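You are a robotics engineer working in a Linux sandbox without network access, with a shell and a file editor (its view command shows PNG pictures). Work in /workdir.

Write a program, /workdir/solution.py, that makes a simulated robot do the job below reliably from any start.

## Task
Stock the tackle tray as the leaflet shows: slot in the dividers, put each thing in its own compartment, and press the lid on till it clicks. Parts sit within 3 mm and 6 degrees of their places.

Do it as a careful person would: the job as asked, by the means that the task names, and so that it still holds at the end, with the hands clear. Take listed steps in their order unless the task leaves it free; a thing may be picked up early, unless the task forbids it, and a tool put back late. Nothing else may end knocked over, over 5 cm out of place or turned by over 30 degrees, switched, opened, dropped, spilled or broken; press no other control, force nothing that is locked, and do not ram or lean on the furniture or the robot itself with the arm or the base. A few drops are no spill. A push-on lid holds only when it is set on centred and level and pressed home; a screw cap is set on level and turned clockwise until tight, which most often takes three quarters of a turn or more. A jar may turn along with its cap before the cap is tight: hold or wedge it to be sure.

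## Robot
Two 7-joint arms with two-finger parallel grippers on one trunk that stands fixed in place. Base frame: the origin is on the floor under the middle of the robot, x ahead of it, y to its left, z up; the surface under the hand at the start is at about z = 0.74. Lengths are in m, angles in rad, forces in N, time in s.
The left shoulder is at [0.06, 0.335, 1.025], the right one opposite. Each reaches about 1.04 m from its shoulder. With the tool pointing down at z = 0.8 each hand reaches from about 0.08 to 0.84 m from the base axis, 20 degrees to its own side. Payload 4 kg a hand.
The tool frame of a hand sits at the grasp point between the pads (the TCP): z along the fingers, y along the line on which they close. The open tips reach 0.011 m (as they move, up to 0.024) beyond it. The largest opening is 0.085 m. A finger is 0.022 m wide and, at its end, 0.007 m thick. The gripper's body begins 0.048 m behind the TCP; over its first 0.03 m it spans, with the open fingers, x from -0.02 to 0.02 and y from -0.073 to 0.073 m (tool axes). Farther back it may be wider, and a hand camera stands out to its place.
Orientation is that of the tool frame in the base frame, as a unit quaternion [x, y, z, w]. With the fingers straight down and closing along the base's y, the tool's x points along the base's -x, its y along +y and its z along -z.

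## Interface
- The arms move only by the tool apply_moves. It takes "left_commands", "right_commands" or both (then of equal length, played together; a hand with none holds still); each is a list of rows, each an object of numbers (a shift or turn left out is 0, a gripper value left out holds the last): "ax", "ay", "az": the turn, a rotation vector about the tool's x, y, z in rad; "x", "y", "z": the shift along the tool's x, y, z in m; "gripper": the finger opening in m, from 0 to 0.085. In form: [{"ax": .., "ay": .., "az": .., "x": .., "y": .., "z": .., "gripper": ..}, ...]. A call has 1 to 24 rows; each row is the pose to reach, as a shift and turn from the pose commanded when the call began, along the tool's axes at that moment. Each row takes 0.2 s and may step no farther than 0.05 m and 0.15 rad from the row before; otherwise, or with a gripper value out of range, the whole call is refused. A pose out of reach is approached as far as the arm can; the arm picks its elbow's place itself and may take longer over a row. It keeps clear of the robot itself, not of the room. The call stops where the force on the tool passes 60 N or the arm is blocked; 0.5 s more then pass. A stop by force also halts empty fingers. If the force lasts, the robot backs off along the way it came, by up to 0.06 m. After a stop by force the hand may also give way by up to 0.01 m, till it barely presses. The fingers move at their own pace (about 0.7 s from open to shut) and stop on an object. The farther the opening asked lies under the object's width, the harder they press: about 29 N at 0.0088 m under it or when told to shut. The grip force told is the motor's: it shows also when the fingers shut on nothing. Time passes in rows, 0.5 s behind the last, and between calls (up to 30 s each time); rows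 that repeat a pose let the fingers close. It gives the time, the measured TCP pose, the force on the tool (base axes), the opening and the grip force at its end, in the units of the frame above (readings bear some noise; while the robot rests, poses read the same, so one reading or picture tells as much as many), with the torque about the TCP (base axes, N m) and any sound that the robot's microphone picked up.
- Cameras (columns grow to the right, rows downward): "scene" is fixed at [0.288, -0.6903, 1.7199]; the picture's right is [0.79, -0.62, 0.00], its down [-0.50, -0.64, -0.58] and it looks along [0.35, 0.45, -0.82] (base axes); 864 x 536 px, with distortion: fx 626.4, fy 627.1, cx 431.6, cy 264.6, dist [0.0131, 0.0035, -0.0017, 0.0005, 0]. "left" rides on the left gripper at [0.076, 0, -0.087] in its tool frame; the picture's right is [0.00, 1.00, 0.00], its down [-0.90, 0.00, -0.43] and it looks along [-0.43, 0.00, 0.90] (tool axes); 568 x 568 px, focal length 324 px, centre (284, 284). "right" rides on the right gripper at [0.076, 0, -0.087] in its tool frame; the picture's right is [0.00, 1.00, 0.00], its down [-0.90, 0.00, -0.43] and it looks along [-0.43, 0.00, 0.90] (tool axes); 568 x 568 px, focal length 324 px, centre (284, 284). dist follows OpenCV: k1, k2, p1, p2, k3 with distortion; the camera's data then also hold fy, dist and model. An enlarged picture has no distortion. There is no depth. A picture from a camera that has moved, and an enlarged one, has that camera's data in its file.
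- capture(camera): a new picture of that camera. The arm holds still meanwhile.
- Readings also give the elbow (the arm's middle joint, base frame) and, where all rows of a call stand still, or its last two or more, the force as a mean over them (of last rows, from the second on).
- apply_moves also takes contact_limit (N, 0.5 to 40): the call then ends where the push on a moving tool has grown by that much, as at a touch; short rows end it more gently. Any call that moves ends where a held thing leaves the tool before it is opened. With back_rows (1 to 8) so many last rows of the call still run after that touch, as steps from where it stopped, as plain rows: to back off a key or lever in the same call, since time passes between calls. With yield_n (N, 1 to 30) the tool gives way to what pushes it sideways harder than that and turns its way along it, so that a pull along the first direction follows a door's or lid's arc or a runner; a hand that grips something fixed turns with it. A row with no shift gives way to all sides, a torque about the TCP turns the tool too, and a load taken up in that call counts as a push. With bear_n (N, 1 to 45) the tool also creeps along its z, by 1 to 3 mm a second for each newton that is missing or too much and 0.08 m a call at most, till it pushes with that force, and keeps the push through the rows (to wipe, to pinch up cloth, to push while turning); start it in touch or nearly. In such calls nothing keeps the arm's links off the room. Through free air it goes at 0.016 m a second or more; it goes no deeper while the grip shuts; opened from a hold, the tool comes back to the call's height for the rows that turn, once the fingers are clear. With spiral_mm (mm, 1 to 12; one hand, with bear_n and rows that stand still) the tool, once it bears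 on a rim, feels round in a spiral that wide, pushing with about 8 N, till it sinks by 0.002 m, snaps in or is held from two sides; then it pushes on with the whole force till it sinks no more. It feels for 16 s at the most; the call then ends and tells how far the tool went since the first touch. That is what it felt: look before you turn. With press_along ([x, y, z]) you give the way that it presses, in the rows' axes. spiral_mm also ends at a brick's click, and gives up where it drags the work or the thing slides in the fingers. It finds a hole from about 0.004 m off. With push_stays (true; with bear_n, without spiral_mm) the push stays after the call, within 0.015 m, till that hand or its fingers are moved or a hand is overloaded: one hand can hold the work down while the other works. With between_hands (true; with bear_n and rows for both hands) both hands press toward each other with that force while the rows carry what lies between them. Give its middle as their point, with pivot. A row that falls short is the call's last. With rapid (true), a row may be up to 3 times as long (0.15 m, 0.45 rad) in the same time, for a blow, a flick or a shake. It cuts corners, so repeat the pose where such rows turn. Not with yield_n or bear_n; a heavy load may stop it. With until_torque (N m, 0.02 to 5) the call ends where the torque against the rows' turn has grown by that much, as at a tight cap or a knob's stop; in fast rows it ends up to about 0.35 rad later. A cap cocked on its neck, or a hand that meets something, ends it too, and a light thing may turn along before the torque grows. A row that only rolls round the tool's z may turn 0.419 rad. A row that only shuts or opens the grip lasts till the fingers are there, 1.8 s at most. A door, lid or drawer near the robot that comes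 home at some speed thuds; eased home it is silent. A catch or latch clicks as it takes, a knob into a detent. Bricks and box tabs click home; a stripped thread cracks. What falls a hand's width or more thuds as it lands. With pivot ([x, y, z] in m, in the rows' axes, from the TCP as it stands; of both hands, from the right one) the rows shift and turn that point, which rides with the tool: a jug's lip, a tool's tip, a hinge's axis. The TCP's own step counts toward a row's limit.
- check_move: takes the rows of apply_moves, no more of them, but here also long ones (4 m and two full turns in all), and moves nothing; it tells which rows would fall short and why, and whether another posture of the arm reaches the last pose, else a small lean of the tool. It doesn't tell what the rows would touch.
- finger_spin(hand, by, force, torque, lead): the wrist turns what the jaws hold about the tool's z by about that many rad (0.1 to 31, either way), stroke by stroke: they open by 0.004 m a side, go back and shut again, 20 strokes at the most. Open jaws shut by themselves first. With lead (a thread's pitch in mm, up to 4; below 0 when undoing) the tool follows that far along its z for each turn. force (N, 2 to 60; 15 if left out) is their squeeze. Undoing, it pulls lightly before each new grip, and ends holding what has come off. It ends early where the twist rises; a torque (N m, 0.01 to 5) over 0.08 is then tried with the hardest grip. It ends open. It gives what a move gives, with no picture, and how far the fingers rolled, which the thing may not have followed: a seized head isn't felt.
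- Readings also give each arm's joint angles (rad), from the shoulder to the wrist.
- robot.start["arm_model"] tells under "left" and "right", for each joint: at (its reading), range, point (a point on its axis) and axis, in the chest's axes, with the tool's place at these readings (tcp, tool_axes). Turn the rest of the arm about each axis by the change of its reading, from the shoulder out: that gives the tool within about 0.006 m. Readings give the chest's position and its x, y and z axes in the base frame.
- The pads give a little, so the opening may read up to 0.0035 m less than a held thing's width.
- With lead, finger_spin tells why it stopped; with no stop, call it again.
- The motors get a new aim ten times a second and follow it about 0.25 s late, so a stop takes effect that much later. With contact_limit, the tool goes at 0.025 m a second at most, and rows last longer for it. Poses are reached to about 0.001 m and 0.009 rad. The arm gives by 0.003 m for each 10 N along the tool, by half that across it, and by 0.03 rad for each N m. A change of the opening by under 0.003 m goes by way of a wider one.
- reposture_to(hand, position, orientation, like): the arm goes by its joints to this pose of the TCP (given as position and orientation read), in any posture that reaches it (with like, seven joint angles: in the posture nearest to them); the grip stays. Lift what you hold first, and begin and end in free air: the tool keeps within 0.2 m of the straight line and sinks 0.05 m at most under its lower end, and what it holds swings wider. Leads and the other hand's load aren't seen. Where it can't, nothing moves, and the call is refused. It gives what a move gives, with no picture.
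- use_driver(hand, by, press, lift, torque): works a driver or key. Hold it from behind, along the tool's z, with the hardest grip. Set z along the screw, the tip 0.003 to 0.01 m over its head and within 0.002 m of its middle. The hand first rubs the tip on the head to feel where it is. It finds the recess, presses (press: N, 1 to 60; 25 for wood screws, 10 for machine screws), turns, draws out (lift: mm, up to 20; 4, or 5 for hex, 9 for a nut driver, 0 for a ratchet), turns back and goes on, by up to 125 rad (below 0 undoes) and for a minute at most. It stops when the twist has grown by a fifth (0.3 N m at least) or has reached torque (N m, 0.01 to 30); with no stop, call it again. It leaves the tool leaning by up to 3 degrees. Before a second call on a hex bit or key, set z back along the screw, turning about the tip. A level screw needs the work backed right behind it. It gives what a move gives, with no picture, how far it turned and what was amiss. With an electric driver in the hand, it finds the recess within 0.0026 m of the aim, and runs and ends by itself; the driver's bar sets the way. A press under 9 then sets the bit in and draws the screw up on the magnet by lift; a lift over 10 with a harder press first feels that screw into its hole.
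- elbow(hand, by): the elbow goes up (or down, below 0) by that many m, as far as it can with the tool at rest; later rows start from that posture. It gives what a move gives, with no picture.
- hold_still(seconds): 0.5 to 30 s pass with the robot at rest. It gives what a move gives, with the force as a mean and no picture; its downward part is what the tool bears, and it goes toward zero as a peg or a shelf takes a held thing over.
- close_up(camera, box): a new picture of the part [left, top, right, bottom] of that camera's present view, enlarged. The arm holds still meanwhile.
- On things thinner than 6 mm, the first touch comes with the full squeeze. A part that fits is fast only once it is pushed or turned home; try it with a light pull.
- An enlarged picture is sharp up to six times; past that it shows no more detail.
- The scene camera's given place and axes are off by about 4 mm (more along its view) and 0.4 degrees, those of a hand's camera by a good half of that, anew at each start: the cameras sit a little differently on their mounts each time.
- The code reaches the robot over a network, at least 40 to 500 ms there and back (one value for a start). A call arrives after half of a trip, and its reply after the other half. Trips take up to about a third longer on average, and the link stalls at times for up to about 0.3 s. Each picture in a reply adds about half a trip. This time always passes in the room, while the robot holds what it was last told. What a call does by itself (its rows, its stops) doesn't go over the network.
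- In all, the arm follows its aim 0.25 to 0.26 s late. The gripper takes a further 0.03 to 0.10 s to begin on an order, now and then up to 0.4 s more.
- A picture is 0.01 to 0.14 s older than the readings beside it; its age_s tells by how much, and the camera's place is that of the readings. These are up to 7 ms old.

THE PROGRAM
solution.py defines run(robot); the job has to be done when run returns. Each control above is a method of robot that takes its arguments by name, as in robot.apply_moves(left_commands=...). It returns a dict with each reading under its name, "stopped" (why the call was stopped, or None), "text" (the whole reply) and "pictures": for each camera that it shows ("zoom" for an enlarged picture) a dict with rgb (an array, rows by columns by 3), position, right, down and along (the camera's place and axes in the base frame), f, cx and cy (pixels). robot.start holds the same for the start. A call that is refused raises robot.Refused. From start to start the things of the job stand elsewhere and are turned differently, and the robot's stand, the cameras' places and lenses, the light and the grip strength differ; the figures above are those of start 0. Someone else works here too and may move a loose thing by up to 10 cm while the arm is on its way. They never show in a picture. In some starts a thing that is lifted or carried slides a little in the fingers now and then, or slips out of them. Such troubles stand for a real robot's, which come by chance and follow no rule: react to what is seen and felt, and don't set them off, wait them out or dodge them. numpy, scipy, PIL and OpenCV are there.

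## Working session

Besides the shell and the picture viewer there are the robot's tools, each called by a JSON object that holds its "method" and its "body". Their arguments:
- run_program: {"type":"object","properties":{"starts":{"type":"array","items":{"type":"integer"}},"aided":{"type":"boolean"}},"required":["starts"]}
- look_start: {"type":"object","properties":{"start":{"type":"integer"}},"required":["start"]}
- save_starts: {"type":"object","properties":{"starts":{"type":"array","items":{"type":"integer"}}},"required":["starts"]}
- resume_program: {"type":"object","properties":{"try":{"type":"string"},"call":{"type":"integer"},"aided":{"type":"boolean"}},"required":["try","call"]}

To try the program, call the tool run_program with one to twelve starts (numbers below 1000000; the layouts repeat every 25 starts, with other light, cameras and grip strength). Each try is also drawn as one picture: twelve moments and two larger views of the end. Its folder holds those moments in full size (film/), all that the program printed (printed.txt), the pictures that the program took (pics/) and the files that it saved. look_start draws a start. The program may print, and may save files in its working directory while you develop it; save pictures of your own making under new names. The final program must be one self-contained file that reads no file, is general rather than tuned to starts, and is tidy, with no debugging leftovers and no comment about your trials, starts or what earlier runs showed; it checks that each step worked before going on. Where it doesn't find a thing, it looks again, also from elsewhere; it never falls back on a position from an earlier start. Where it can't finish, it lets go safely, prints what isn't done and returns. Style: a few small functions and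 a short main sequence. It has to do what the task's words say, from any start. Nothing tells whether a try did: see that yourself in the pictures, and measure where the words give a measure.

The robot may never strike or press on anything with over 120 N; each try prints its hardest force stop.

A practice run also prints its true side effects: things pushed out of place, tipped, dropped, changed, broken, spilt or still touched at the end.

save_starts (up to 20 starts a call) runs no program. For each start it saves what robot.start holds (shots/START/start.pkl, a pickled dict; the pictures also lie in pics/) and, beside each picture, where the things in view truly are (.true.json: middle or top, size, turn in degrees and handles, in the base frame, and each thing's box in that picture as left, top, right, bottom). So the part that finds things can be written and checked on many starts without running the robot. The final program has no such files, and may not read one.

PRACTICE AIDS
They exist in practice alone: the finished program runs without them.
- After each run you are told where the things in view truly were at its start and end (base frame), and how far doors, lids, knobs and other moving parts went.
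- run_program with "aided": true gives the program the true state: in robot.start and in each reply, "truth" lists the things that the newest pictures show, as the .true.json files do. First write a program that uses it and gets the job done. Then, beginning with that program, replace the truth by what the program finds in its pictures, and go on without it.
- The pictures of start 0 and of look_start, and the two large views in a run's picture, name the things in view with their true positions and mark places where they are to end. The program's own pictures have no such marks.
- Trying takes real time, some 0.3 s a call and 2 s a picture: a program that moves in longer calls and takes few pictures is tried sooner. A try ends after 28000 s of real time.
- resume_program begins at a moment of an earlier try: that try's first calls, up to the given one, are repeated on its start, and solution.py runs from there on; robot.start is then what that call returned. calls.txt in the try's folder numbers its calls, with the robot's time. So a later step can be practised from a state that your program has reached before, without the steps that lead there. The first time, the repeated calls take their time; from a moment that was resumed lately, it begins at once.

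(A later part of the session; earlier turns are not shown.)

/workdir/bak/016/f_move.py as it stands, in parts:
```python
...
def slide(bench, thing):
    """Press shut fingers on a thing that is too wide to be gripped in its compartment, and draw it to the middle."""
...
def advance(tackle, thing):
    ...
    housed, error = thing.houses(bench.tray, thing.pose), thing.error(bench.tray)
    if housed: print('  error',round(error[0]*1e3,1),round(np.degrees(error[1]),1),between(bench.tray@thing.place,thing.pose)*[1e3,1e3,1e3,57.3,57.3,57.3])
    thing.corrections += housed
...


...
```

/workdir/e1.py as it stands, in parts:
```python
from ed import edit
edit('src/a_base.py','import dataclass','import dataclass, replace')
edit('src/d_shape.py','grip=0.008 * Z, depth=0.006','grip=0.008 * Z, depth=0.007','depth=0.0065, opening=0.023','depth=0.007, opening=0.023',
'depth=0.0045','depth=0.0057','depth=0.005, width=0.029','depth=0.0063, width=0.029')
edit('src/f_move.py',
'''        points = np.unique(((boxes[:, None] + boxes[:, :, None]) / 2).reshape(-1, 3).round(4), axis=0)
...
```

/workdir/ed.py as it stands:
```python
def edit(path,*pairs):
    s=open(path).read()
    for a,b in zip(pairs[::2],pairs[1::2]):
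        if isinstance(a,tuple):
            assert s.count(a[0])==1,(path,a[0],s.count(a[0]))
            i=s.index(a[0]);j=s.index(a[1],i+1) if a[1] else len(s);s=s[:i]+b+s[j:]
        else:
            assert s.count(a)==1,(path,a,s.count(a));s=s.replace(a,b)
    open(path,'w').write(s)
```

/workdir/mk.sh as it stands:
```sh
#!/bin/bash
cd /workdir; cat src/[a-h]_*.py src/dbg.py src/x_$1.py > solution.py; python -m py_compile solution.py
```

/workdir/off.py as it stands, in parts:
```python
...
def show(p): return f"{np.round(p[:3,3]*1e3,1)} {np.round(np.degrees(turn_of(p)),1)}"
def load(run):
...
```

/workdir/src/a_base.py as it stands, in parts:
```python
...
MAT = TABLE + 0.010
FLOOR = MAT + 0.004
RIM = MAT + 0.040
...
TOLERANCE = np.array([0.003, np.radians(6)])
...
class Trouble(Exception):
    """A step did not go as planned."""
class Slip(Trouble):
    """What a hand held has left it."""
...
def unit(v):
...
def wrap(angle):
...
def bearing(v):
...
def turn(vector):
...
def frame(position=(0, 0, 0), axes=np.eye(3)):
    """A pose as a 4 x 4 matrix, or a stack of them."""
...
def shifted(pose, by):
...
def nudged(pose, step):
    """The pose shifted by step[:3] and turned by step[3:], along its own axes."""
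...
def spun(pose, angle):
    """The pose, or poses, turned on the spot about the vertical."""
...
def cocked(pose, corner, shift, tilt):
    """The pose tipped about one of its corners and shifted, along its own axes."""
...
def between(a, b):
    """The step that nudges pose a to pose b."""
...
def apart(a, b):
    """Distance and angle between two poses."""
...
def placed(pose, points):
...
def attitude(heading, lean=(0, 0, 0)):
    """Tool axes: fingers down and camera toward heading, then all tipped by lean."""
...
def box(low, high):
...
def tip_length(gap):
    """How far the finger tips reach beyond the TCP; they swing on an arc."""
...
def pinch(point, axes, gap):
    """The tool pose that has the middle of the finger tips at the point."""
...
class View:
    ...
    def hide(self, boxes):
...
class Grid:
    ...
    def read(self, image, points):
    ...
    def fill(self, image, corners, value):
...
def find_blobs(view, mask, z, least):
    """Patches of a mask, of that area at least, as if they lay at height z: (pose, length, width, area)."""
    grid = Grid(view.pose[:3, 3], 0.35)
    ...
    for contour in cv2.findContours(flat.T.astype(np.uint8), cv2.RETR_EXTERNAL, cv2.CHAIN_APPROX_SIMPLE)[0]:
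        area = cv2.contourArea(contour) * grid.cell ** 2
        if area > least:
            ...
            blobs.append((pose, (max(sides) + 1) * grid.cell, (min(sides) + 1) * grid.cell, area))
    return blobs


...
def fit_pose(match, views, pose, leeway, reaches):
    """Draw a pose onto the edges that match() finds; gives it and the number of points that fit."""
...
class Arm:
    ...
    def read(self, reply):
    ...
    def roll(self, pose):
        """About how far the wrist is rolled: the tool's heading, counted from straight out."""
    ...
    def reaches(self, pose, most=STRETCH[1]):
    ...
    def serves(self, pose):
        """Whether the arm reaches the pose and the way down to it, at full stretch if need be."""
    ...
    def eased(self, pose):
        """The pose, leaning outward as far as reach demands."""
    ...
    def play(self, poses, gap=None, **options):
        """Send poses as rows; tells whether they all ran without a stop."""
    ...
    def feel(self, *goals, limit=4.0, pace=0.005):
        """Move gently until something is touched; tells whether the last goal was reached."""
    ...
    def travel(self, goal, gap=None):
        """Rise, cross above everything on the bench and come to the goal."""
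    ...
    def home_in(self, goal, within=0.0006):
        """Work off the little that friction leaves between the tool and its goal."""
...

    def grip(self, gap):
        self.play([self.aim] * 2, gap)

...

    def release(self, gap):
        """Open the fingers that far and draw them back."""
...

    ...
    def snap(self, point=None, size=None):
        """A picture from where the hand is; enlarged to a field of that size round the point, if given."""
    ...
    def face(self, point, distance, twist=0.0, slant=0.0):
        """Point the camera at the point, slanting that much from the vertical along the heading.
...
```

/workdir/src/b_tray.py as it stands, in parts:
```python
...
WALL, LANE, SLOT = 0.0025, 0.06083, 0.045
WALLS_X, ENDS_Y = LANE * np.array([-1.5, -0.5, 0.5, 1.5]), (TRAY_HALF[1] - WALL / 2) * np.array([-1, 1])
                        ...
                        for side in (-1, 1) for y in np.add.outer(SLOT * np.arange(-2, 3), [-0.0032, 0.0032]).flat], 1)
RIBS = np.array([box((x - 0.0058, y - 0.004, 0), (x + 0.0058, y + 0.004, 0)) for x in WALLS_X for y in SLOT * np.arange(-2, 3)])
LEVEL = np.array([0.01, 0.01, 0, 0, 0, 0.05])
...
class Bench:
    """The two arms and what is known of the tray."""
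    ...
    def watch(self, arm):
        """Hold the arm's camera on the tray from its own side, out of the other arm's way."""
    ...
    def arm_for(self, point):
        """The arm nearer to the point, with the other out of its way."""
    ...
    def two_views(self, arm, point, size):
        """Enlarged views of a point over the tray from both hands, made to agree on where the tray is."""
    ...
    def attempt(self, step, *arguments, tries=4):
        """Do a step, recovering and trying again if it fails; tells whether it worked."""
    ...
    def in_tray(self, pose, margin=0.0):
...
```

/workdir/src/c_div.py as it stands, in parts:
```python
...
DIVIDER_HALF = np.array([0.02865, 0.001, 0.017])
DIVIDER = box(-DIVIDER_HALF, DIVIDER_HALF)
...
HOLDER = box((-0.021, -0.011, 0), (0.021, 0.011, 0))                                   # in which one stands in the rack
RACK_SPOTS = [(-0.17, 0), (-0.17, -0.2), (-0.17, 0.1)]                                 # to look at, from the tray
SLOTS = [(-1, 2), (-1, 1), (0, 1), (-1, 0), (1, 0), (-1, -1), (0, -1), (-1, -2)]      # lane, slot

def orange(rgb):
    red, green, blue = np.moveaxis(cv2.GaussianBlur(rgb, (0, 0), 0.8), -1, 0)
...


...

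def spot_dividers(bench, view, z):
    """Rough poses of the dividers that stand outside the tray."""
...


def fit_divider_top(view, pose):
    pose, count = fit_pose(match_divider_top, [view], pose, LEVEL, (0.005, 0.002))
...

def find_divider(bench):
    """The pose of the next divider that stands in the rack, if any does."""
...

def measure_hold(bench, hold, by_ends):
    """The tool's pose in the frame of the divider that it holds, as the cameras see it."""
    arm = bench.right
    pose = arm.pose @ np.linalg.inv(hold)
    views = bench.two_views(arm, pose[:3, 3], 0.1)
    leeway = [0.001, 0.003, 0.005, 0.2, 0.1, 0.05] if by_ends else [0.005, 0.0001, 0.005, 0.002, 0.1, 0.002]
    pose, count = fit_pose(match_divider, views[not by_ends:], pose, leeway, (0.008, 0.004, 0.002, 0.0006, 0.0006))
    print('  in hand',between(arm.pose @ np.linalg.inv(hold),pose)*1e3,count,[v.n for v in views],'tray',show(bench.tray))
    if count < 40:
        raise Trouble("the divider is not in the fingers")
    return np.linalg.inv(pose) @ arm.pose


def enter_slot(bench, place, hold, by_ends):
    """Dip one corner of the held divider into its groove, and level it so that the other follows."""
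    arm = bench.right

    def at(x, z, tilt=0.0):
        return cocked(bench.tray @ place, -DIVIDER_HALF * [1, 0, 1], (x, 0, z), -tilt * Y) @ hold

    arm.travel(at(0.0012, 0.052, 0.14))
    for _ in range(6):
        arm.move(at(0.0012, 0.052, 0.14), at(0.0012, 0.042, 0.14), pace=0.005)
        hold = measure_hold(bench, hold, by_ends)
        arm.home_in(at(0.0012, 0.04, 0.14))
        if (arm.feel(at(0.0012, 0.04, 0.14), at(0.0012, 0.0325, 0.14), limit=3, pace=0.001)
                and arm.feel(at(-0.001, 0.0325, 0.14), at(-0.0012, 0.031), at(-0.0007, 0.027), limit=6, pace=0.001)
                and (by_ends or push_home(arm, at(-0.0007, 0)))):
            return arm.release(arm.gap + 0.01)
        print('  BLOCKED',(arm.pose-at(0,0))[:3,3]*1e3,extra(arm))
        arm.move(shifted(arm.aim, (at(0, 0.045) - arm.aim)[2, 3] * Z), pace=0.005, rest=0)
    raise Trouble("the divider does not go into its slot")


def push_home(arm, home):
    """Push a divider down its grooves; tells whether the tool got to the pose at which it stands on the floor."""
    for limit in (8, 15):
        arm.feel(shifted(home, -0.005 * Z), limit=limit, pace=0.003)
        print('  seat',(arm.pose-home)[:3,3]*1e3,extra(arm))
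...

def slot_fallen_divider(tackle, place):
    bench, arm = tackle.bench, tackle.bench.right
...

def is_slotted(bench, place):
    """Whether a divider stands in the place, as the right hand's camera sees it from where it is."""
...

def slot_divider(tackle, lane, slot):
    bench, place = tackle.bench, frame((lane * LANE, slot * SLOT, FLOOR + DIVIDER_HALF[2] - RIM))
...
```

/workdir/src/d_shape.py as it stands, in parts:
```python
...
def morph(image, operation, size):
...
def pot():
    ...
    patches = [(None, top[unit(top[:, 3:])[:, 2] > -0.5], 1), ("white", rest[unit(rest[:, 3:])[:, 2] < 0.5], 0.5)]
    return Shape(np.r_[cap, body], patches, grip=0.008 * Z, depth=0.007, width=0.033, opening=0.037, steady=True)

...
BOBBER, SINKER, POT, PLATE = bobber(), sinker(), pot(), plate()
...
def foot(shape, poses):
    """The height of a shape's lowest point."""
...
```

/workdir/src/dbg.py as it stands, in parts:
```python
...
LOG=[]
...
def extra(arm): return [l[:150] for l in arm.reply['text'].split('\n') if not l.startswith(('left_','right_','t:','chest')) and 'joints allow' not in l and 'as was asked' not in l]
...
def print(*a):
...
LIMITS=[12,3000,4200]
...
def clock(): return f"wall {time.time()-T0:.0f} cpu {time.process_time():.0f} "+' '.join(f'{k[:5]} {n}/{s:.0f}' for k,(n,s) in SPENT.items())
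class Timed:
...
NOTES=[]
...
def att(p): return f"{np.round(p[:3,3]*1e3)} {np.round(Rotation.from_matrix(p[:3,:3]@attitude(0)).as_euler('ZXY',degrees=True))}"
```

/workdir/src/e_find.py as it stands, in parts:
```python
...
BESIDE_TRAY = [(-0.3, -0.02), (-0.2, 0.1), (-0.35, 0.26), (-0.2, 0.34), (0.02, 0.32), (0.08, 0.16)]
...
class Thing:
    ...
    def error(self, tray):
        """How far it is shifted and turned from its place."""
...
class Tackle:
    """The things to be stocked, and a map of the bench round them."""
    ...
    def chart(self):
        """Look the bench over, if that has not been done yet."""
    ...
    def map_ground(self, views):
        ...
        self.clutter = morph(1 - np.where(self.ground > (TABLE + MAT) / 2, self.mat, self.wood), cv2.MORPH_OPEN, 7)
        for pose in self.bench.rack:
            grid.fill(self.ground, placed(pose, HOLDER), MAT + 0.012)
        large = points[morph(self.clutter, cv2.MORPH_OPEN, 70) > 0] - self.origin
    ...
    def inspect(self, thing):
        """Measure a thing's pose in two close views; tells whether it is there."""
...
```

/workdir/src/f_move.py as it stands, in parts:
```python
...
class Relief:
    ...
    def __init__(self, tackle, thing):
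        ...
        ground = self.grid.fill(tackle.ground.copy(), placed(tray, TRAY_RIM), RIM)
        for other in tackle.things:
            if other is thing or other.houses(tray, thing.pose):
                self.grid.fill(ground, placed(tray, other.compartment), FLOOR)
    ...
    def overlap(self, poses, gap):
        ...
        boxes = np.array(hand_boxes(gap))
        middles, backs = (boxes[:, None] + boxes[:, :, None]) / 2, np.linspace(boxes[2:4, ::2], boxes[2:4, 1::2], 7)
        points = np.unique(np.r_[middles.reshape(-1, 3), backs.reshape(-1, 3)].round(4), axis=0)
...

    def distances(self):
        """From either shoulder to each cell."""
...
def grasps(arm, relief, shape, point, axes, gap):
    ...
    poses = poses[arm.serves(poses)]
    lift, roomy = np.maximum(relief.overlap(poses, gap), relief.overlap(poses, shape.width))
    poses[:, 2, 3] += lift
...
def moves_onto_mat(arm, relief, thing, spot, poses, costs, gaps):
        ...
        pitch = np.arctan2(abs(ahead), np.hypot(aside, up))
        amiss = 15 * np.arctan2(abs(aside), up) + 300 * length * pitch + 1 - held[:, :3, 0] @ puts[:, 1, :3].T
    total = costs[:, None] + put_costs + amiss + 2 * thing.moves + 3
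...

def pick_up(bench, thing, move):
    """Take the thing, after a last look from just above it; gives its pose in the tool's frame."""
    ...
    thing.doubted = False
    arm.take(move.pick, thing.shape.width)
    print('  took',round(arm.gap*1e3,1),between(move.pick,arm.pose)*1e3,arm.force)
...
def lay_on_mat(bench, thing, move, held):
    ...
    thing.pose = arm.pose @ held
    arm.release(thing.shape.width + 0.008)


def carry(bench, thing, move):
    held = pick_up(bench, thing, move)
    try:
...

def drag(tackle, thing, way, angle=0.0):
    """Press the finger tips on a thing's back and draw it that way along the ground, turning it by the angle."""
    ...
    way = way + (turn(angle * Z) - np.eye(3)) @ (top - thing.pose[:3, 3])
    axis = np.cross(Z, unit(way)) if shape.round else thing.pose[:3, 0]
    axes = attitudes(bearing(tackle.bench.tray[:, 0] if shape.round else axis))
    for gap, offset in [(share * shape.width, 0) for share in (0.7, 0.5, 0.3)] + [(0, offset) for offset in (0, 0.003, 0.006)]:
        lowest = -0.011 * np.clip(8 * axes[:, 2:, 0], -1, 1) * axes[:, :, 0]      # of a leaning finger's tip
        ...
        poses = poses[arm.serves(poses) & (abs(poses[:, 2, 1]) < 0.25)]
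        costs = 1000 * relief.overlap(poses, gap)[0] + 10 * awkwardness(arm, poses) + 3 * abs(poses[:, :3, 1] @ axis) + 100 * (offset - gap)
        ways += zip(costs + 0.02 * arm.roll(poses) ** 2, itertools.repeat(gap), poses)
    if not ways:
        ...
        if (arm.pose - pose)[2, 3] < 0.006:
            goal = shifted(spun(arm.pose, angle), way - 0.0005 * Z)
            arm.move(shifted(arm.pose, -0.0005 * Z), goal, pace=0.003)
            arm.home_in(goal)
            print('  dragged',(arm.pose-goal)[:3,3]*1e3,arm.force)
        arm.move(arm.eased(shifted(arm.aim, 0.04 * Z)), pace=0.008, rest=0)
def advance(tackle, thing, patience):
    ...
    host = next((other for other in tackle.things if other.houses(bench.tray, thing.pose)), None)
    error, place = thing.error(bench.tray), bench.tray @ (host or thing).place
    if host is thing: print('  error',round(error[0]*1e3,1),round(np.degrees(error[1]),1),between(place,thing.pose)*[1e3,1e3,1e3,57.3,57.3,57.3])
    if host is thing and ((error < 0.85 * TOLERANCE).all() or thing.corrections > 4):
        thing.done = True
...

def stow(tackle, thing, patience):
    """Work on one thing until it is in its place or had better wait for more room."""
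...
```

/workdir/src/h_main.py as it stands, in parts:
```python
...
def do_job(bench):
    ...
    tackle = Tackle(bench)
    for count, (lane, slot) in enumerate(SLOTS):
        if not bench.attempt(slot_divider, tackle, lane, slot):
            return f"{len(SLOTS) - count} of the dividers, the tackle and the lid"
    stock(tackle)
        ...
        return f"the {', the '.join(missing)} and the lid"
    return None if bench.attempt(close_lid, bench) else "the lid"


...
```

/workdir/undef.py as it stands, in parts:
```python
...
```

```bash
cd /workdir && cat > e2.py <<'EOF'
from ed import edit
edit('src/a_base.py',
('    def grip(self, gap):','    def release(self, gap):'),
'''    def slide(self, goal):
        """Bear down on what the tool touches, and move level to the goal."""
        for _ in range(4):
            path = self.path([shifted(goal, (self.aim - goal)[2, 3] * Z)], 0.002)
            self.play(([self.aim] * 6 + path + path[-1:] * 2)[:24], bear_n=3.0, press_along=(-self.aim[2, :3]).tolist())
            self.aim = self.pose
            print('  slid',(self.pose-goal)[:3,3]*1e3,self.force,extra(self))
            if np.linalg.norm((self.pose - goal)[:2, 3]) < 0.0006:
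                return

    def grip(self, gap):
        self.play([self.aim] * 2, gap)

    def take(self, goal, width):
        """Go the last of the way by touch and shut the fingers on something of that width."""
        if not self.feel(goal):   # leave the tips room to swing forward as they shut
            self.move(nudged(self.aim, [0, 0, tip_length(self.gap) - tip_length(width) - 0.0004, 0, 0, 0]))
            if apart(self.pose, goal)[0] > 0.007:
                raise Trouble("the fingers met something")
        self.opening = self.gap
        self.grip(0)
        self.aim = self.taken_at = self.pose
        if not 0.6 * width < self.gap < width + 0.004:
            self.release(self.opening)
            raise Trouble("the fingers took no proper hold")

''')
edit('src/b_tray.py',
'RIBS = np.array([box((x - 0.0058, y - 0.004, 0), (x + 0.0058, y + 0.004, 0)) for x in WALLS_X for y in SLOT * np.arange(-2, 3)])',
'''RIBS = np.array([box((x + side * 0.0246, y - 0.004, 0), (x + side * LANE / 2, y + 0.004, 0))
                 for x in (-LANE, 0, LANE) for side in (-1, 1) for y in SLOT * np.arange(-2, 3)])''')
edit('src/d_shape.py',
'grip=0.008 * Z, depth=0.007, width=0.033, opening=0.037','grip=0.008 * Z, depth=0.005, width=0.033, opening=0.04')
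edit('src/c_div.py',
('RACK_SPOTS = ','def orange'),
'''RACK_SPOTS = [(-0.17, 0), (-0.17, -0.11), (-0.17, 0.11), (-0.17, -0.2)]                # to look at, from the tray
TRAY_SPOTS = [(-0.03, 0.06), (0.03, -0.06)]
SLOTS = [(-1, 2), (-1, 1), (0, 1), (-1, 0), (1, 0), (-1, -1), (0, -1), (-1, -2)]      # lane, slot
UPRIGHTS = frame(axes=Rotation.from_euler("XZ", list(itertools.product((90, -90), (0, 180))), degrees=True).as_matrix())


def slot_place(lane, slot):
    return frame((lane * LANE, slot * SLOT, FLOOR + DIVIDER_HALF[2] - RIM))


''',
('def spot_dividers','def fit_divider_top'),
'''def spot_dividers(bench, view):
    """Rough poses of the dividers that stand outside the tray."""
    return [frame(pose[:3, 3] * [1, 1, 0] + (MAT + DIVIDER_HALF[2]) * Z, turn(wrap(2 * bearing(pose[:, 0])) / 2 * Z))
            for pose, length in find_blobs(view, orange(view.rgb), MAT + 0.022, 3e-5) if 0.045 < length < 0.09 and not bench.in_tray(pose)]


''',
('def find_divider(bench)','def measure_hold'),
'''def standing_dividers(bench):
    """Look along the rack and give the poses of the dividers that seem to stand in it, from the left."""
    for x, y in RACK_SPOTS:
        bench.right.face(placed(bench.tray, (x, y, 0)), 0.22, slant=-0.2)
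        view, standing = bench.right.snap(), []
        for rough in spot_dividers(bench, view) + bench.rack:
            pose = fit_divider_top(view, rough)
            for known in (standing, bench.rack):
                if pose is not None and all(apart(pose, other)[0] > 0.015 for other in known):
                    known.append(pose)
        yield from sorted(standing, key=lambda pose: -pose[1, 3])


def top_hold(bench, place):
    """The tool's pose in the frame of a divider whose top it pinches, leaning as reach to the place demands."""
    holds = pinch(0.003 * Z, attitude(0, np.outer(np.arange(0, 0.6, 0.03), -Y)), 0)
    return holds[bench.right.reaches(shifted(bench.tray @ place @ holds, 0.07 * Z)).argmax()]


def take_from_rack(bench, hold):
    """Take the next divider that a close look shows standing in the rack; tells whether there was one."""
    arm = bench.right
    for rough in standing_dividers(bench):
        arm.travel(shifted(rough @ hold, 0.04 * Z), gap=0.016)
        pose = fit_divider_top(arm.snap(rough[:3, 3], 0.09), rough)
        if pose is None: print('  NOT CONFIRMED',show(rough),len(LOG)-1)
        if pose is not None:
            arm.move(shifted(pose @ hold, 0.02 * Z))
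            arm.home_in(shifted(pose @ hold, 0.02 * Z))
            arm.take(pose @ hold, 2 * DIVIDER_HALF[1])
            print('  took',show(pose),round(arm.gap*1e3,1),between(pose@hold,arm.pose)*1e3)
            return True
    return False


def find_stray(tackle, slotted, spots, tray_only):
    """A divider that has fallen, or None. Its compartment is the stretch of lane that the slotted ones leave it."""
    bench, stray = tackle.bench, Thing("fallen divider", PLATE, "orange", 0, (0, 0))
    for x, y in spots:
        bench.watch(bench.left)
        bench.right.face(placed(bench.tray, (x, y, 0)), 0.3, slant=-0.2)
        view = bench.right.snap()
        view.hide([placed(bench.tray @ slot_place(*where), DIVIDER * [1, 3, 1]) for where in slotted])
        for stray.pose, length in find_blobs(view, orange(view.rgb), MAT + 0.01, 1.5e-4):
            if 0.033 < length < 0.09 and bench.in_tray(stray.pose) >= tray_only and tackle.inspect(stray):
                x, y = between(bench.tray, stray.pose)[:2] / (LANE, SLOT)
                stray.lane, ends = round(x), sorted([-3, 3] + [slot for lane, slot in slotted if lane == round(x)])
                stray.span = next((span for span in zip(ends, ends[1:]) if span[0] < y < span[1] and abs(x) < 1.5), (0, 0))
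                return stray
    return None


def best_pinch(arm, relief, poses, width):
    """The easiest of these pinches on a fallen divider, as a move that has no end yet."""
    barred = ~arm.serves(poses) | (abs(poses[:, 2, 1]) > 0.5)
    costs = np.dot((1000, 100), relief.sweep(poses, width + 0.008, width)) + 3 * awkwardness(arm, poses) + 100 * barred
    return Move(costs.min(), arm, width + 0.008, poses[costs.argmin()], None)


def bring_into_clear(tackle, stray, relief):
    """Lift a fallen divider by its edges and lay it on the open mat, or else draw it to where there is more room."""
    arm, axes, spot, ways = tackle.bench.right, attitudes(bearing(stray.pose[:, 0])), relief.free_spot(), []
    for edge, width, heading in zip(stray.pose[:3].T, np.ptp(PLATE.hull, axis=0), (0.5 - np.pi / 2, 0.5)):
        square = axes[abs(axes[:, :, 1] @ edge) > 0.99]
        if len(square):
            move = best_pinch(arm, relief, pinch(stray.pose[:3, 3] + 0.002 * square[:, :, 2], square, width), width)
            put = pinch(spot, attitude(bearing(spot - arm.shoulder) + heading), width)
            move.put = shifted(put, (MAT - foot(PLATE, put @ np.linalg.inv(move.pick) @ stray.pose)) * Z)
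            ways.append((move, width))
    move, width = min(ways, key=lambda way: way[0].cost, default=(None, 0))
    print('  lift',[round(m.cost,1) for m,_ in ways],move and att(move.pick),spot)
    if move and move.cost < 9 + stray.moves:
        stray.shape = replace(PLATE, width=width)
        carry(tackle.bench, stray, move)
    else:
        drag(tackle, stray, relief.way_out(stray))


def take_stray(tackle, stray, top):
    """Take a fallen divider by its top, or by its ends so that the hand can turn it upright; gives the hold."""
    arm, axes = tackle.bench.right, attitude(np.pi / 2, np.outer(np.linspace(0.7, 0.98, 5), X))
    ends = pinch([0, 0.004, DIVIDER_HALF[2] - 0.005] - 0.011 * axes[:, :, 0], axes, PLATE.width)
    holds = [(top, 2 * DIVIDER_HALF[1])] + [(hold, PLATE.width) for hold in ends]
    tackle.chart()
    for stray.moves in range(5):
        relief = Relief(tackle, stray)
        ways = [(best_pinch(arm, relief, stray.pose @ UPRIGHTS @ hold, width), hold, width) for hold, width in holds]
        move, hold, width = min(ways, key=lambda way: way[0].cost + 12 * way[1][2, 2])
        print('  fallen',[round(w[0].cost,1) for w in ways],att(move.pick))
        if move.cost < 16:
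            upright = np.linalg.inv(stray.pose) @ move.pick @ np.linalg.inv(hold)
            return np.linalg.inv(pick_up(tackle.bench, replace(stray, shape=replace(PLATE, width=width), doubted=True), move) @ upright)
        bring_into_clear(tackle, stray, relief)
        if not tackle.inspect(stray):
            break
    raise Trouble("the fallen divider could not be taken")


''',
('def measure_hold','def push_home'),
'''def measure_hold(bench, hold, by_ends):
    """The tool's pose in the frame of the divider that it holds, as the cameras see it."""
    arm = bench.right
    pose = arm.pose @ np.linalg.inv(hold)
    views = bench.two_views(arm, pose[:3, 3], 0.1)
    leeway = [0.001, 0.003, 0.005, 0.2, 0.1, 0.05] if by_ends else [0.005, 0.0001, 0.005, 0.002, 0.1, 0.002]
    pose, count = fit_pose(match_divider, views[not by_ends:], pose, leeway, (0.008, 0.004, 0.002, 0.0006, 0.0006))
    print('  in hand',between(arm.pose @ np.linalg.inv(hold),pose)*1e3,count,[v.n for v in views],'tray',show(bench.tray))
    if count < 40:
        raise Trouble("the divider is not in the fingers")
    return np.linalg.inv(pose) @ arm.pose


def enter_slot(bench, place, hold, by_ends):
    """Dip one corner of the held divider into its groove, and level it so that the other follows."""
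    arm = bench.right

    def at(x, z, tilt=0.0):
        return cocked(bench.tray @ place, -DIVIDER_HALF * [1, 0, 1], (x, 0, z), -tilt * Y) @ hold

    bench.watch(arm.other)
    arm.travel(at(0.0012, 0.052, 0.14))
    for _ in range(7):
        arm.move(at(0.0012, 0.052, 0.14), at(0.0012, 0.042, 0.14), pace=0.005)
        believed, hold = hold, measure_hold(bench, hold, by_ends)
        if by_ends and apart(believed, hold)[1] > 0.06:
            continue
        arm.home_in(at(0.0012, 0.04, 0.14))
        if (arm.feel(at(0.0012, 0.04, 0.14), at(0.0012, 0.0325, 0.14), limit=3, pace=0.001)
                and arm.feel(at(-0.001, 0.0325, 0.14), at(-0.0012, 0.031), at(-0.0007, 0.027), limit=6, pace=0.001)
                and (by_ends or push_home(arm, at(-0.0007, 0)))):
            return arm.release(arm.gap + 0.01)
        print('  BLOCKED',(arm.pose-at(0,0))[:3,3]*1e3,extra(arm))
        arm.move(shifted(arm.aim, (at(0, 0.045) - arm.aim)[2, 3] * Z), pace=0.005, rest=0)
    raise Trouble("the divider does not go into its slot")


''',
('def slot_fallen_divider','def is_slotted'),
'''def press_down(bench, place):
    """Press home a divider that was let go at the top of its grooves."""
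    arm, home = bench.right, bench.tray @ place @ pinch(DIVIDER_HALF * Z, attitude(np.pi / 2), 0.01)
    arm.travel(shifted(arm.eased(home), 0.035 * Z), gap=0.01)
    push_home(arm, arm.eased(home))
    arm.face(home[:3, 3], 0.15)


''',
('def slot_divider',None),
'''def slot_divider(tackle, count):
    """Put the next divider into its slot, so many being in already."""
    bench, place, stray = tackle.bench, slot_place(*SLOTS[count]), None
    hold = top_hold(bench, place)
    print('divider',count)
    bench.watch(bench.left)
    if bench.upset:               # one that slipped may have dropped into its slot, or be in the way in the tray
        bench.right.face((bench.tray @ place)[:3, 3], 0.15)
        if is_slotted(bench, place):
            return
        stray = find_stray(tackle, SLOTS[:count], TRAY_SPOTS, tray_only=True)
    if stray or not take_from_rack(bench, hold):
        tackle.chart()
        stray = stray or find_stray(tackle, SLOTS[:count], RACK_SPOTS + TRAY_SPOTS + BESIDE_TRAY[:4], tray_only=False)
        if stray is None:
            raise Trouble("no divider was found")
        hold = take_stray(tackle, stray, hold)
    by_ends = bench.right.gap > DIVIDER_HALF[0]
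    enter_slot(bench, place, hold, by_ends)
    if by_ends:
        press_down(bench, place)
    if not is_slotted(bench, place):
        raise Trouble("the divider does not stand in its slot")
''')
edit('src/a_base.py',
'as if they lay at height z: (pose, length, width, area)."""','as if they lay at height z: (pose, length)."""',
('        area = cv2.contourArea','    return blobs'),
'''        if cv2.contourArea(contour) * grid.cell ** 2 > least:
            middle, sides, angle = cv2.minAreaRect(contour)
            pose = frame(grid.points(z, middle), turn(np.radians(angle + 90 * (sides[1] > sides[0])) * Z))
            blobs.append((pose, (max(sides) + 1) * grid.cell))
''')
edit('src/e_find.py',
'''        for pose in self.bench.rack:
            grid.fill(self.ground,''','''        self.ground = morph(self.ground, cv2.MORPH_DILATE, 5)
        for pose in self.bench.rack:
            grid.fill(self.ground,''')
edit('src/f_move.py',
'''        for other in tackle.things:
            if other is thing or''','''        for other in {thing, *tackle.things}:
            if other is thing or''',
('        middles, backs = ','    def distances'),
'''        parts = [(boxes[:, None] + boxes[:, :, None]) / 2, np.linspace(boxes[2:4, ::2], boxes[2:4, 1::2], 7),
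                 np.linspace(boxes[:2, 1::4], boxes[:2, 3::4], 5), np.linspace(boxes[2:4, 1::4], boxes[2:4, 3::4], 9)]
        points = np.unique(np.concatenate([part.reshape(-1, 3) for part in parts]).round(4), axis=0)
        points = points @ poses[:, :3, :3].transpose(0, 2, 1) + poses[:, None, :3, 3]
        return [np.maximum((self.grid.read(heights, points) - points[..., 2]).max(1) + 0.0012, 0) for heights in (self.solid, self.roomy)]

    def sweep(self, poses, gap, width):
        """The same for fingers that shut from the gap to that width."""
        return np.max([self.overlap(poses, step) for step in np.linspace(gap, width, 2 + int((gap - width) / 0.015))], axis=0)

''',
'np.maximum(relief.overlap(poses, gap), relief.overlap(poses, shape.width))','relief.sweep(poses, gap, shape.width)',
'''    for gap, offset in [(share * shape.width, 0) for''','''    breadth = min(shape.width, 2 * np.ptp(shape.hull[:, 2]))
    for gap, offset in [(share * breadth, 0) for''',
'''        costs = 1000 * relief.overlap(poses, gap)[0] + 10 * awkwardness(arm, poses) + 3 * abs(poses[:, :3, 1] @ axis) + 100 * (offset - gap)
        ways += zip(costs + 0.02 * arm.roll(poses) ** 2,''','''        costs = np.dot((1000, 200), relief.overlap(poses, gap)) + 10 * awkwardness(arm, poses) + 3 * abs(poses[:, :3, 1] @ axis)
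        ways += zip(costs + 100 * (offset - gap) + 0.02 * arm.roll(poses) ** 2,''',
('            goal = shifted(spun(arm.pose, angle), way','            print(\'  dragged'),
'''            goal = shifted(spun(arm.pose, angle), way)
            arm.slide(goal)
''',
'''        amiss = 15 * np.arctan2(abs(aside), up) + 300 * length * pitch''','''        amiss = 15 * np.arctan2(abs(aside), up) + 17 * pitch''',
'thing.corrections > 4','thing.corrections > 7')
edit('src/h_main.py',
('    for count, (lane, slot)','            return f"{len'),'''    for count in range(len(SLOTS)):
        if not bench.attempt(slot_divider, tackle, count, tries=6):
''',
'''    return None if bench.attempt(close_lid, bench) else "the lid"
''','''    undone = [f"the exact placing of the {thing.name}" for thing in tackle.things if (thing.error(bench.tray) > TOLERANCE).any()]
    return " and ".join(undone + ["the lid"] * (not bench.attempt(close_lid, bench)))
''')
EOF
python e2.py && ./mk.sh full && python undef.py; grep -n "find_blobs" src/*.py | cut -c1-100; cat src/x_prof.py
```

```text
unused {'ENDS_Y', 'HANDLE_TOP'}
src/a_base.py:214:def find_blobs(view, mask, z, least):
src/c_div.py:35:            for pose, length in find_blobs(view, orange(view.rgb), MAT + 0.022, 3e-5
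src/c_div.py:86:        for stray.pose, length in find_blobs(view, orange(view.rgb), MAT + 0.01, 1.5
LIMITS[:]=[14,2500,2400]
def _run(robot):
    b=Bench(robot);r=b.right;b.attempt(b.calibrate);T=Tackle(b);slots=list(SLOTS[4:]);b.watch(b.left)
    rng=np.random.default_rng(int(abs(robot.start['left_position'][0])*1e4))
    # the first five dividers: two go in, three are let fall
    slots=list(SLOTS)
    for k in range(8):
        if k in (0,3,6):
            p=find_divider(b);take_divider(b,p,frame((-LANE,0,-.02)))
            r.move(shifted(r.aim,.03*Z),shifted(r.aim,np.array([(0,.012,.035)[k//3],rng.choice([-.003,.003]),rng.uniform(.03,.07)])),rest=0);r.taken_at=None;r.grip(.02)
        else: b.attempt(slot_divider,T,*slots.pop(0))
    for s in slots: b.attempt(slot_divider,T,*s,tries=3)
    b.attempt(b.withdraw)
def run(robot):
  try: _run(Timed(robot))
  except Abort: print('ABORT')
  except Exception:
    import traceback;print(traceback.format_exc())
  finally: print('END',clock());pickle.dump((LOG,NOTES),open('log.pkl','wb'))
```

```bash
cd /workdir && cat > e2.py <<'EOF'
from ed import edit
edit('src/c_div.py','    tackle.chart()\n    for stray.moves','    for stray.moves',
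'bench.in_tray(stray.pose) >= tray_only','(bench.in_tray(stray.pose) or not tray_only)')
EOF
python e2.py; python - <<'EOF'
import pickle
for s in range(25):
    d=pickle.load(open(f'/workdir/shots/{s}/start.pkl','rb'));print(s,[round(x,3) for x in d['left_position']],end='; ')
EOF
ls shots | tr '\n' ' '; head -c 600 runs/021_start79/calls.txt; ls runs/021_start79
```

```text
0 [0.431, 0.161, 1.094]; 1 [0.421, 0.184, 1.102]; 2 [0.506, 0.199, 1.001]; 3 [0.516, 0.357, 1.018]; 4 [0.443, 0.124, 1.082]; 5 [0.465, 0.281, 1.012]; 6 [0.454, 0.07, 1.071]; 7 [0.52, 0.294, 1.034]; 8 [0.505, 0.202, 1.007]; 9 [0.374, 0.044, 1.037]; 10 [0.517, 0.168, 1.02]; 11 [0.413, 0.203, 1.101]; 12 [0.477, 0.262, 1.093]; 13 [0.515, 0.291, 1.047]; 14 [0.521, 0.155, 1.031]; 15 [0.514, 0.177, 0.995]; 16 [0.525, 0.138, 1.006]; 17 [0.427, 0.171, 1.101]; 18 [0.51, 0.189, 1.049]; 19 [0.436, 0.145, 1.09]; 20 [0.419, 0.19, 1.073]; 21 [0.469, 0.275, 1.058]; 22 [0.442, 0.126, 1.058]; 23 [0.424, 0.34, 1.077]; 24 [0.534, 0.102, 1.001]; 0 1 10 11 12 13 14 15 16 17 18 19 2 20 21 22 23 24 3 4 5 6 7 8 9 1 5.5 s apply_moves
2 7.0 s apply_moves
3 12.5 s apply_moves
4 12.9 s capture
5 16.9 s apply_moves
6 17.3 s close_up
7 21.2 s apply_moves
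8 21.6 s close_up
9 24.0 s apply_moves
10 24.4 s close_up
11 28.7 s apply_moves
12 29.1 s close_up
13 33.3 s apply_moves
14 38.4 s apply_moves
15 38.8 s close_up
16 42.7 s apply_moves
17 43.1 s close_up
18 45.3 s apply_moves
19 45.6 s close_up
20 49.6 s apply_moves
21 50.0 s close_up
22 56.1 s apply_moves
23 57.8 s apply_moves
24 61.6 s apply_moves
25 62.0 s capture
26 64.4 s apply_moves
27 64.8 s close_up
28 67.1 s apply_moves
29 68.3 s apply_moves
30 70.2 calls.txt
film
film.png
log.pkl
out.txt
pics
printed.txt
solution.py
```

```bash
cd /workdir && cat > t25.py <<'EOF'
from t22 import *
import off
class Stop(Exception): pass
def stop(tag):
    def f(*a,**k): print('   ->',tag,[x for x in a if isinstance(x,np.ndarray)]);raise Stop()
    return f
off.pick_up=stop('pick');off.carry=stop('carry');off.drag=stop('drag');off.att=att
P=lambda a,c:frame(np.array(a,float)/1e3,turn(np.radians(np.array(c,float))))
def go(b,T,pose,lane=0,span=(0,0)):
    s=Thing('f',PLATE,'orange',lane,span,pose);t=time.time()
    try: take_stray(T,s,top_hold(b,slot_place(-1,-2)))
    except Stop: pass
for run,p in ((76,P([597,-256.9,760.5],[143.93,1.33,-.72])),(83,P([567.7,-112,757.8],[0,10.43,-.8])),(86,P([563.8,32.1,751.5],[0,.65,-.46])),(91,P([524.5,-125.9,751.9],[1.56,3.56,179.69]))):
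    b,T=tackle_of(f'021_start{run}');print(run,show(b.tray));go(b,T,p)
    spot=Relief(T,Thing('f',PLATE,'orange',0,(0,0),p)).free_spot();print(' on spot');go(b,T,frame(spot+.001*Z,turn((bearing(spot-b.right.shoulder)+.5)*Z)))
    if run==76:
        for lane,y,yaw,span in ((-1,-.02,90,(-3,1)),(1,-.07,70,(-3,3)),(0,.022,0,(-3,3)),(-1,-.09,90,(-3,-1))):
            print(' lane',lane,y,yaw);go(b,T,b.tray@frame((lane*LANE,y,-.035),turn(np.radians(yaw)*Z)),lane,span)
        print(' leaning');go(b,T,b.tray@frame((0,.022,-.02),turn(1.3*X)),0,(-3,3))
EOF
time python t25.py 2>&1 | sed 's/np.float64//g; s/[()]//g; s/  */ /g' | cut -c1-150
```

```text
76 [ 735.2 -178.7 790. ] [0. 0. 0.5]
 fallen [121.6, 20.1, 20.1, 20.2, 20.4, 21.3] [ 597. -263. 786.] [-89. -1. 14.]
 lift [8.8] [ 595. -253. 777.] [91. -6. 11.] [0.6 0.05 0.75]
 -> carry []
 on spot
 fallen [187.9, 10.1, 8.8, 7.4, 6.9, 6.5] [580. 58. 769.] [154. -0. 42.]
 -> pick []
 lane -1 -0.02 90
 fallen [183.5, 134.3, 132.8, 131.4, 120.7, 119.3] [ 661. -199. 773.] [-180. -0. 34.]
 lift [3.3, 35.0] [ 675. -199. 772.] [0. 0. 0.] [0.6 0.05 0.75]
 -> carry []
 lane 1 -0.07 70
 fallen [226.3, 55.8, 45.6, 37.5, 36.9, 33.8] [ 784. -244. 773.] [160. 0. 34.]
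 lift [8.2, 43.8] [ 795. -248. 772.] [-20. 0. -6.] [0.6 0.05 0.75]
 -> carry []
 lane 0 0.022 0
 fallen [229.1, 55.8, 47.3, 46.9, 46.5, 46.1] [ 735. -175. 772.] [-90. -0. 46.]
 lift [42.1, 3.2] [ 735. -157. 776.] [0. 0. 0.] [0.6 0.05 0.75]
 -> carry []
 lane -1 -0.09 90
 fallen [183.5, 138.7, 138.0, 137.3, 136.7, 136.2] [ 658. -269. 773.] [-180. -0. 42.]
 lift [32.8, 41.0] [ 675. -269. 772.] [0. 0. 0.] [0.6 0.05 0.75]
 -> drag [array[-0.03, 0. , 0. ], dtype=float32]
 leaning
 fallen [102.8, 22.9, 24.8, 26.6, 28.4, 30.1] [ 735. -168. 793.] [ 90. 0. -25.]
 lift [25.7] [ 735. -157. 787.] [90. 0. 0.] [0.6 0.05 0.75]
 -> drag [array[-0.01, -0.02, 0. ], dtype=float32]
83 [ 689.4 -125.8 790. ] [0. 0. 0.]
 fallen [198.8, 52.6, 51.6, 51.2, 50.8, 50.5] [ 571. -130. 775.] [-91. -10. 46.]
 lift [41.0, 0.7] [ 568. -112. 779.] [-1. 0. 0.] [0.61 0.06 0.75]
 -> carry []
 on spot
 fallen [187.9, 17.4, 8.8, 7.4, 6.9, 6.5] [598. 67. 769.] [154. 0. 42.]
 -> pick []
86 [ 688.6 -123.9 790. ] [ 0. 0. -0.3]
 fallen [223.2, 41.9, 40.2, 37.9, 37.1, 34.5] [564. 19. 770.] [-90. -1. 34.]
 lift [3.1, 3.0] [564. 32. 773.] [-0. 0. 0.] [0.48 0.04 0.75]
 -> carry []
 on spot
 fallen [177.9, 18.9, 18.8, 18.8, 18.9, 19.1] [466. 49. 768.] [160. -0. 50.]
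 lift [17.0, 2.4] [485. 42. 772.] [70. 0. 0.] [0.48 0.04 0.75]
 -> carry []
91 [ 686.9 -282.2 790. ] [0. 0. 0.4]
 fallen [193.3, 22.2, 20.4, 20.6, 20.7, 22.8] [ 525. -143. 770.] [-90. -1. 44.]
 lift [21.1, 12.7] [ 525. -123. 773.] [-0. -9. 0.] [ 0.58 -0. 0.75]
 -> drag [array[0. , 0.02, 0. ], dtype=float32]
 on spot
 fallen [203.1, 32.6, 22.2, 11.8, 6.9, 6.5] [567. 7. 769.] [151. -0. 38.]
 -> pick []
real	0m10.999s
user	0m10.148s
sys	0m1.259s
```

{"method": "save_starts", "body": {"starts": [104]}}

```text
shots/104: start.pkl, pics/000_scene.true.json, pics/000_right.true.json, pics/000_left.true.json
```

```bash
cd /workdir && cat > e2.py <<'EOF'
from ed import edit
edit('src/c_div.py',
('def top_hold','def take_from_rack'),
'''def top_holds(bench, place):
    """The tool's poses in the frame of a divider whose top it pinches, leaning at least as reach to the place demands."""
    holds = pinch(0.003 * Z, attitude(0, np.outer(np.arange(0, 0.6, 0.03), -Y)), 0)
    return holds[bench.right.reaches(shifted(bench.tray @ place @ holds, 0.07 * Z)).argmax():]


def end_holds():
    """The same with the fingers' corners on a divider's ends, leaning so that the hand can turn it from flat to upright."""
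    axes = attitude(np.pi / 2, np.outer(np.linspace(0.7, 0.98, 5), X))
    return pinch([0, 0.004, DIVIDER_HALF[2] - 0.005] - 0.011 * axes[:, :, 0], axes, PLATE.width)


''',
('def best_pinch','def measure_hold'),
'''def best_pinch(arm, relief, poses, width):
    """The easiest of these pinches on a fallen divider, as a move that has no end yet."""
    gap, barred = max(width + 0.006, 0.014), ~arm.serves(poses) | (abs(poses[:, 2, 1]) > 0.5)
    costs = np.dot((1000, 100), relief.sweep(poses, gap, width)) + 3 * awkwardness(arm, poses) + 100 * barred
    return Move(costs.min(), arm, gap, poses[costs.argmin()], None)


def best_hold(arm, relief, pose, tops):
    """The easiest hold with which a divider that lies so can go into its slot: (move, hold, width)."""
    holds = [(hold, 2 * DIVIDER_HALF[1]) for hold in tops[::3]] + [(hold, PLATE.width) for hold in end_holds()]
    return min(((best_pinch(arm, relief, pose @ UPRIGHTS @ hold, width), hold, width) for hold, width in holds),
               key=lambda way: way[0].cost + 12 * way[1][2, 2])


def bring_into_clear(tackle, stray, relief):
    """Lift a fallen divider by its edges and lay it on the open mat, or else draw it to where there is more room."""
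    arm, axes, spot, ways = tackle.bench.right, attitudes(bearing(stray.pose[:, 0])), relief.free_spot(), []
    yaw = min(np.arange(12) * np.pi / 12, key=lambda yaw: best_hold(arm, relief, frame(spot, turn(yaw * Z)), [])[0].cost)
    for edge, width, heading in zip(stray.pose[:3].T, np.ptp(PLATE.hull, axis=0), (yaw - np.pi / 2, yaw - np.pi * (yaw > 2))):
        square = axes[abs(axes[:, :, 1] @ edge) > 0.99]
        if len(square):
            move = best_pinch(arm, relief, pinch(stray.pose[:3, 3] + 0.002 * square[:, :, 2], square, width), width)
            put = pinch(spot, attitude(heading), width)
            ways.append((replace(move, put=shifted(put, (MAT - foot(PLATE, put @ np.linalg.inv(move.pick) @ stray.pose)) * Z)), width))
    move, width = min(ways, key=lambda way: way[0].cost, default=(None, 0))
    print('  lift',[round(m.cost,1) for m,_ in ways],move and att(move.pick),spot,yaw)
    if move and move.cost < 9 + 2 * stray.moves:
        carry(tackle.bench, stray, move, width)
    else:
        drag(tackle, stray, stray if tackle.bench.in_tray(stray.pose) else None)


def take_stray(tackle, stray, tops):
    """Take a fallen divider, bringing it into the clear first if need be; gives the hold."""
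    for stray.moves in range(4):
        relief = Relief(tackle, stray)
        move, hold, width = best_hold(tackle.bench.right, relief, stray.pose, tops)
        print('  fallen',round(move.cost,1),width,att(move.pick))
        if move.cost < 15 + 2 * stray.moves:
            held = pick_up(tackle.bench, stray, move, width)
            return hold @ np.linalg.inv(held @ np.linalg.inv(stray.pose) @ move.pick)
        bring_into_clear(tackle, stray, relief)
        if not tackle.inspect(stray):
            break
    raise Trouble("the fallen divider could not be taken")


''',
'''    hold = top_hold(bench, place)
''','''    tops = top_holds(bench, place)
''',
('    if stray or not take_from_rack','        tackle.chart()'),'''    if stray is None and take_from_rack(bench, tops[0]):
        hold = tops[0]
    else:
''',
'take_stray(tackle, stray, hold)','take_stray(tackle, stray, tops)')
edit('src/f_move.py',
'def pick_up(bench, thing, move):','def pick_up(bench, thing, move, width):',
'arm.take(move.pick, thing.shape.width)','arm.take(move.pick, width)',
'''def carry(bench, thing, move):
    held = pick_up(bench, thing, move)''','''def carry(bench, thing, move, width):
    held = pick_up(bench, thing, move, width)''',
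'    arm.release(thing.shape.width + 0.008)','    arm.release(arm.gap + 0.009)',
('def drag(','    axis = np.cross(Z, unit(way))'),
'''def drag(tackle, thing, host):
    """Press the finger tips on a thing's back and draw it into the host's place, or with no host into the open."""
    shape, arm, relief, ways = thing.shape, tackle.bench.arm_for(thing.grip), Relief(tackle, thing), []
    target = tackle.bench.tray @ host.place if host else shifted(thing.pose, relief.way_out(thing))
    angle = 0 if shape.round else wrap(2 * (bearing(target[:, 0]) - bearing(thing.pose[:, 0]))) / 2
    top = np.r_[thing.grip[:2], placed(thing.pose, shape.hull)[:, 2].max()]
    way = (target[:3, 3] + turn(angle * Z) @ (top - thing.pose[:3, 3]) - top) * [1, 1, 0]
''',
('        carry(bench, thing, move)','def stow'),'''        carry(bench, thing, move, thing.shape.width)
    else:
        drag(tackle, thing, host)


''',
'    error, place = thing.error(bench.tray), bench.tray @ (host or thing).place\n','    error = thing.error(bench.tray)\n',
'between(place,thing.pose)*[1e3','between(bench.tray@thing.place,thing.pose)*[1e3')
EOF
python e2.py; sed -i 's/top_hold(/top_holds(/; s/;print(. on spot.);go.*$//' t25.py; python t25.py 2>&1 | sed 's/np.float64//g; s/[()]//g; s/  */ /g' | cut -c1-150 | paste -s | sed 's/\t/ /g; s/ lane/\nlane/g; s/\[\] \([0-9]\)/\n\1/g'
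python -c "
import pickle;print(pickle.load(open('/workdir/shots/104/start.pkl','rb'))['left_position'])"
cat > src/x_prof.py <<'EOF'
LIMITS[:]=[14,1400,2700]
_full=_run
def _run(robot):
    lp=np.array(robot.start['left_position']);rng=np.random.default_rng(int(abs(robot.start['pictures']['scene']['position'][0])*1e6))
    mode=[k for k,p in {4:[.443,.124,1.082],11:[.413,.203,1.101],12:[.477,.262,1.093]}.items() if np.linalg.norm(lp-p)<.003]
    b=Bench(robot);b.attempt(b.calibrate);T=Tackle(b);r=b.right
    global enter_slot
    _e=enter_slot;n=[0];k1,k2=rng.integers(1,5),rng.integers(7,10)
    def enter_slot(bench,place,hold,by_ends):
        n[0]+=1
        if not mode and n[0] in (k1,k2):
            if n[0]==k2: d=np.array([*[(0,.008),(.025,.015),(.045,.018),(.035,-.012)][rng.integers(4)],.06])
            else:
                d=((b.tray@place)-r.aim)[:3,3];d[1]-=rng.uniform(.01,.1);d[0]-=rng.choice([0,0,.01,.02]);d[2]=.07
            print('  DROP',n[0],d*1e3)
            r.move(shifted(r.aim,.06*Z),r.eased(shifted(r.aim,d)),rest=0);r.taken_at=None;r.grip(.03);raise Slip('let fall')
        _e(bench,place,hold,by_ends)
    for count in range(8):
        if not b.attempt(slot_divider,T,count,tries=6): return
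    if not mode: return b.attempt(b.withdraw)
    b.attempt(T.chart)
    for th in [T.things[i] for i in (10,9)]:
        stow(T,th,np.inf)
        if th.corrections==0:
            h=replace(th,lane=th.lane+rng.choice([-.2,.2]),span=np.add(th.span,rng.uniform(-.08,.08)));b.attempt(drag,T,th,h,tries=1);th.done=False;stow(T,th,np.inf)
    for i in {4:(0,1),11:(1,3),12:(4,0)}[mode[0]]: stow(T,T.things[i],np.inf)
    b.attempt(b.withdraw)
def run(robot):
  try: _run(Timed(robot))
  except Abort: print('ABORT')
  except Exception:
    import traceback;print(traceback.format_exc())
  finally: print('END',clock());pickle.dump((LOG,NOTES),open('log.pkl','wb'))
EOF
./mk.sh prof; python undef.py
```

```text
76 [ 735.2 -178.7 790. ] [0. 0. 0.5]  fallen 20.7 0.0573 [ 597. -263. 786.] [-89. -1. 14.]  lift [4.7] [ 597. -252. 777.] [-89. 0. -17.] [0.6 0.05 0.75] 2.8797932657906435  -> carry [] 
lane -1 -0.02 90  fallen 119.3 0.0573 [ 661. -199. 773.] [-180. -0. 34.]  lift [3.3, 35.0] [ 675. -199. 772.] [0. 0. 0.] [0.6 0.05 0.75] 2.8797932657906435  -> carry [] 
lane 1 -0.07 70  fallen 34.4 0.0573 [ 782. -243. 773.] [160. -0. 38.]  lift [8.2, 38.5] [ 795. -248. 772.] [-20. 0. -6.] [0.6 0.05 0.75] 2.8797932657906435  -> carry [] 
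lane 0 0.022 0  fallen 47.3 0.0573 [ 735. -175. 772.] [-90. -0. 46.]  lift [42.1, 3.2] [ 735. -157. 776.] [0. 0. 0.] [0.6 0.05 0.75] 2.8797932657906435  -> carry [] 
lane -1 -0.09 90  fallen 137.1 0.0573 [ 658. -269. 773.] [-180. -0. 42.]  lift [32.9, 41.3] [ 675. -269. 772.] [0. 0. 0.] [0.6 0.05 0.75] 2.8797932657906435  -> drag []  leaning  fallen 1.2 0.002 [ 733. -149. 796.] [ 0. -16. -5.]  -> pick 
83 [ 689.4 -125.8 790. ] [0. 0. 0.]  fallen 51.6 0.0573 [ 571. -130. 775.] [-91. -10. 46.]  lift [41.0, 0.7] [ 568. -112. 779.] [-1. 0. 0.] [0.61 0.06 0.75] 0.7853981633974483  -> carry 
86 [ 688.6 -123.9 790. ] [ 0. 0. -0.3]  fallen 34.5 0.0573 [564. 19. 770.] [-90. -1. 34.]  lift [3.1, 3.0] [564. 32. 773.] [-0. 0. 0.] [0.48 0.04 0.75] 0.5235987755982988  -> carry 
91 [ 686.9 -282.2 790. ] [0. 0. 0.4]  fallen 20.9 0.0573 [ 525. -143. 770.] [-90. -1. 44.]  lift [21.1, 12.7] [ 525. -123. 773.] [-0. -9. 0.] [ 0.58 -0. 0.75] 0.2617993877991494  -> drag []
[0.5064, 0.1961, 1.0517]
unused {'HANDLE_TOP', 'run', '_full', 'ENDS_Y'}
```

{"method": "save_starts", "body": {"starts": [129,111,112]}}

```text
shots/129: start.pkl, pics/000_scene.true.json, pics/000_right.true.json, pics/000_left.true.json
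shots/111: start.pkl, pics/000_scene.true.json, pics/000_right.true.json, pics/000_left.true.json
shots/112: start.pkl, pics/000_scene.true.json, pics/000_right.true.json, pics/000_left.true.json
```

```bash
cd /workdir && python - <<'EOF'
import pickle,re
L=[(s%25,list(pickle.load(open(f'shots/{s}/start.pkl','rb'))['left_position'])) for s in (104,129,111,112)]
s=open('src/x_prof.py').read()
s=re.sub(r'\{4:\[\.443.*?\}\.items\(\)',repr(L),s);open('src/x_prof.py','w').write(s);print(L)
from ed import edit
edit('src/c_div.py','"orange", 0, (0, 0))','"orange", 0, (0, 0), doubted=True)')
EOF
./mk.sh prof
```

```text
[(4, [0.5064, 0.1961, 1.0517]), (4, [0.4288, 0.1661, 1.0757]), (11, [0.4799, 0.2553, 1.0483]), (12, [0.4611, 0.2875, 1.0561])]
```

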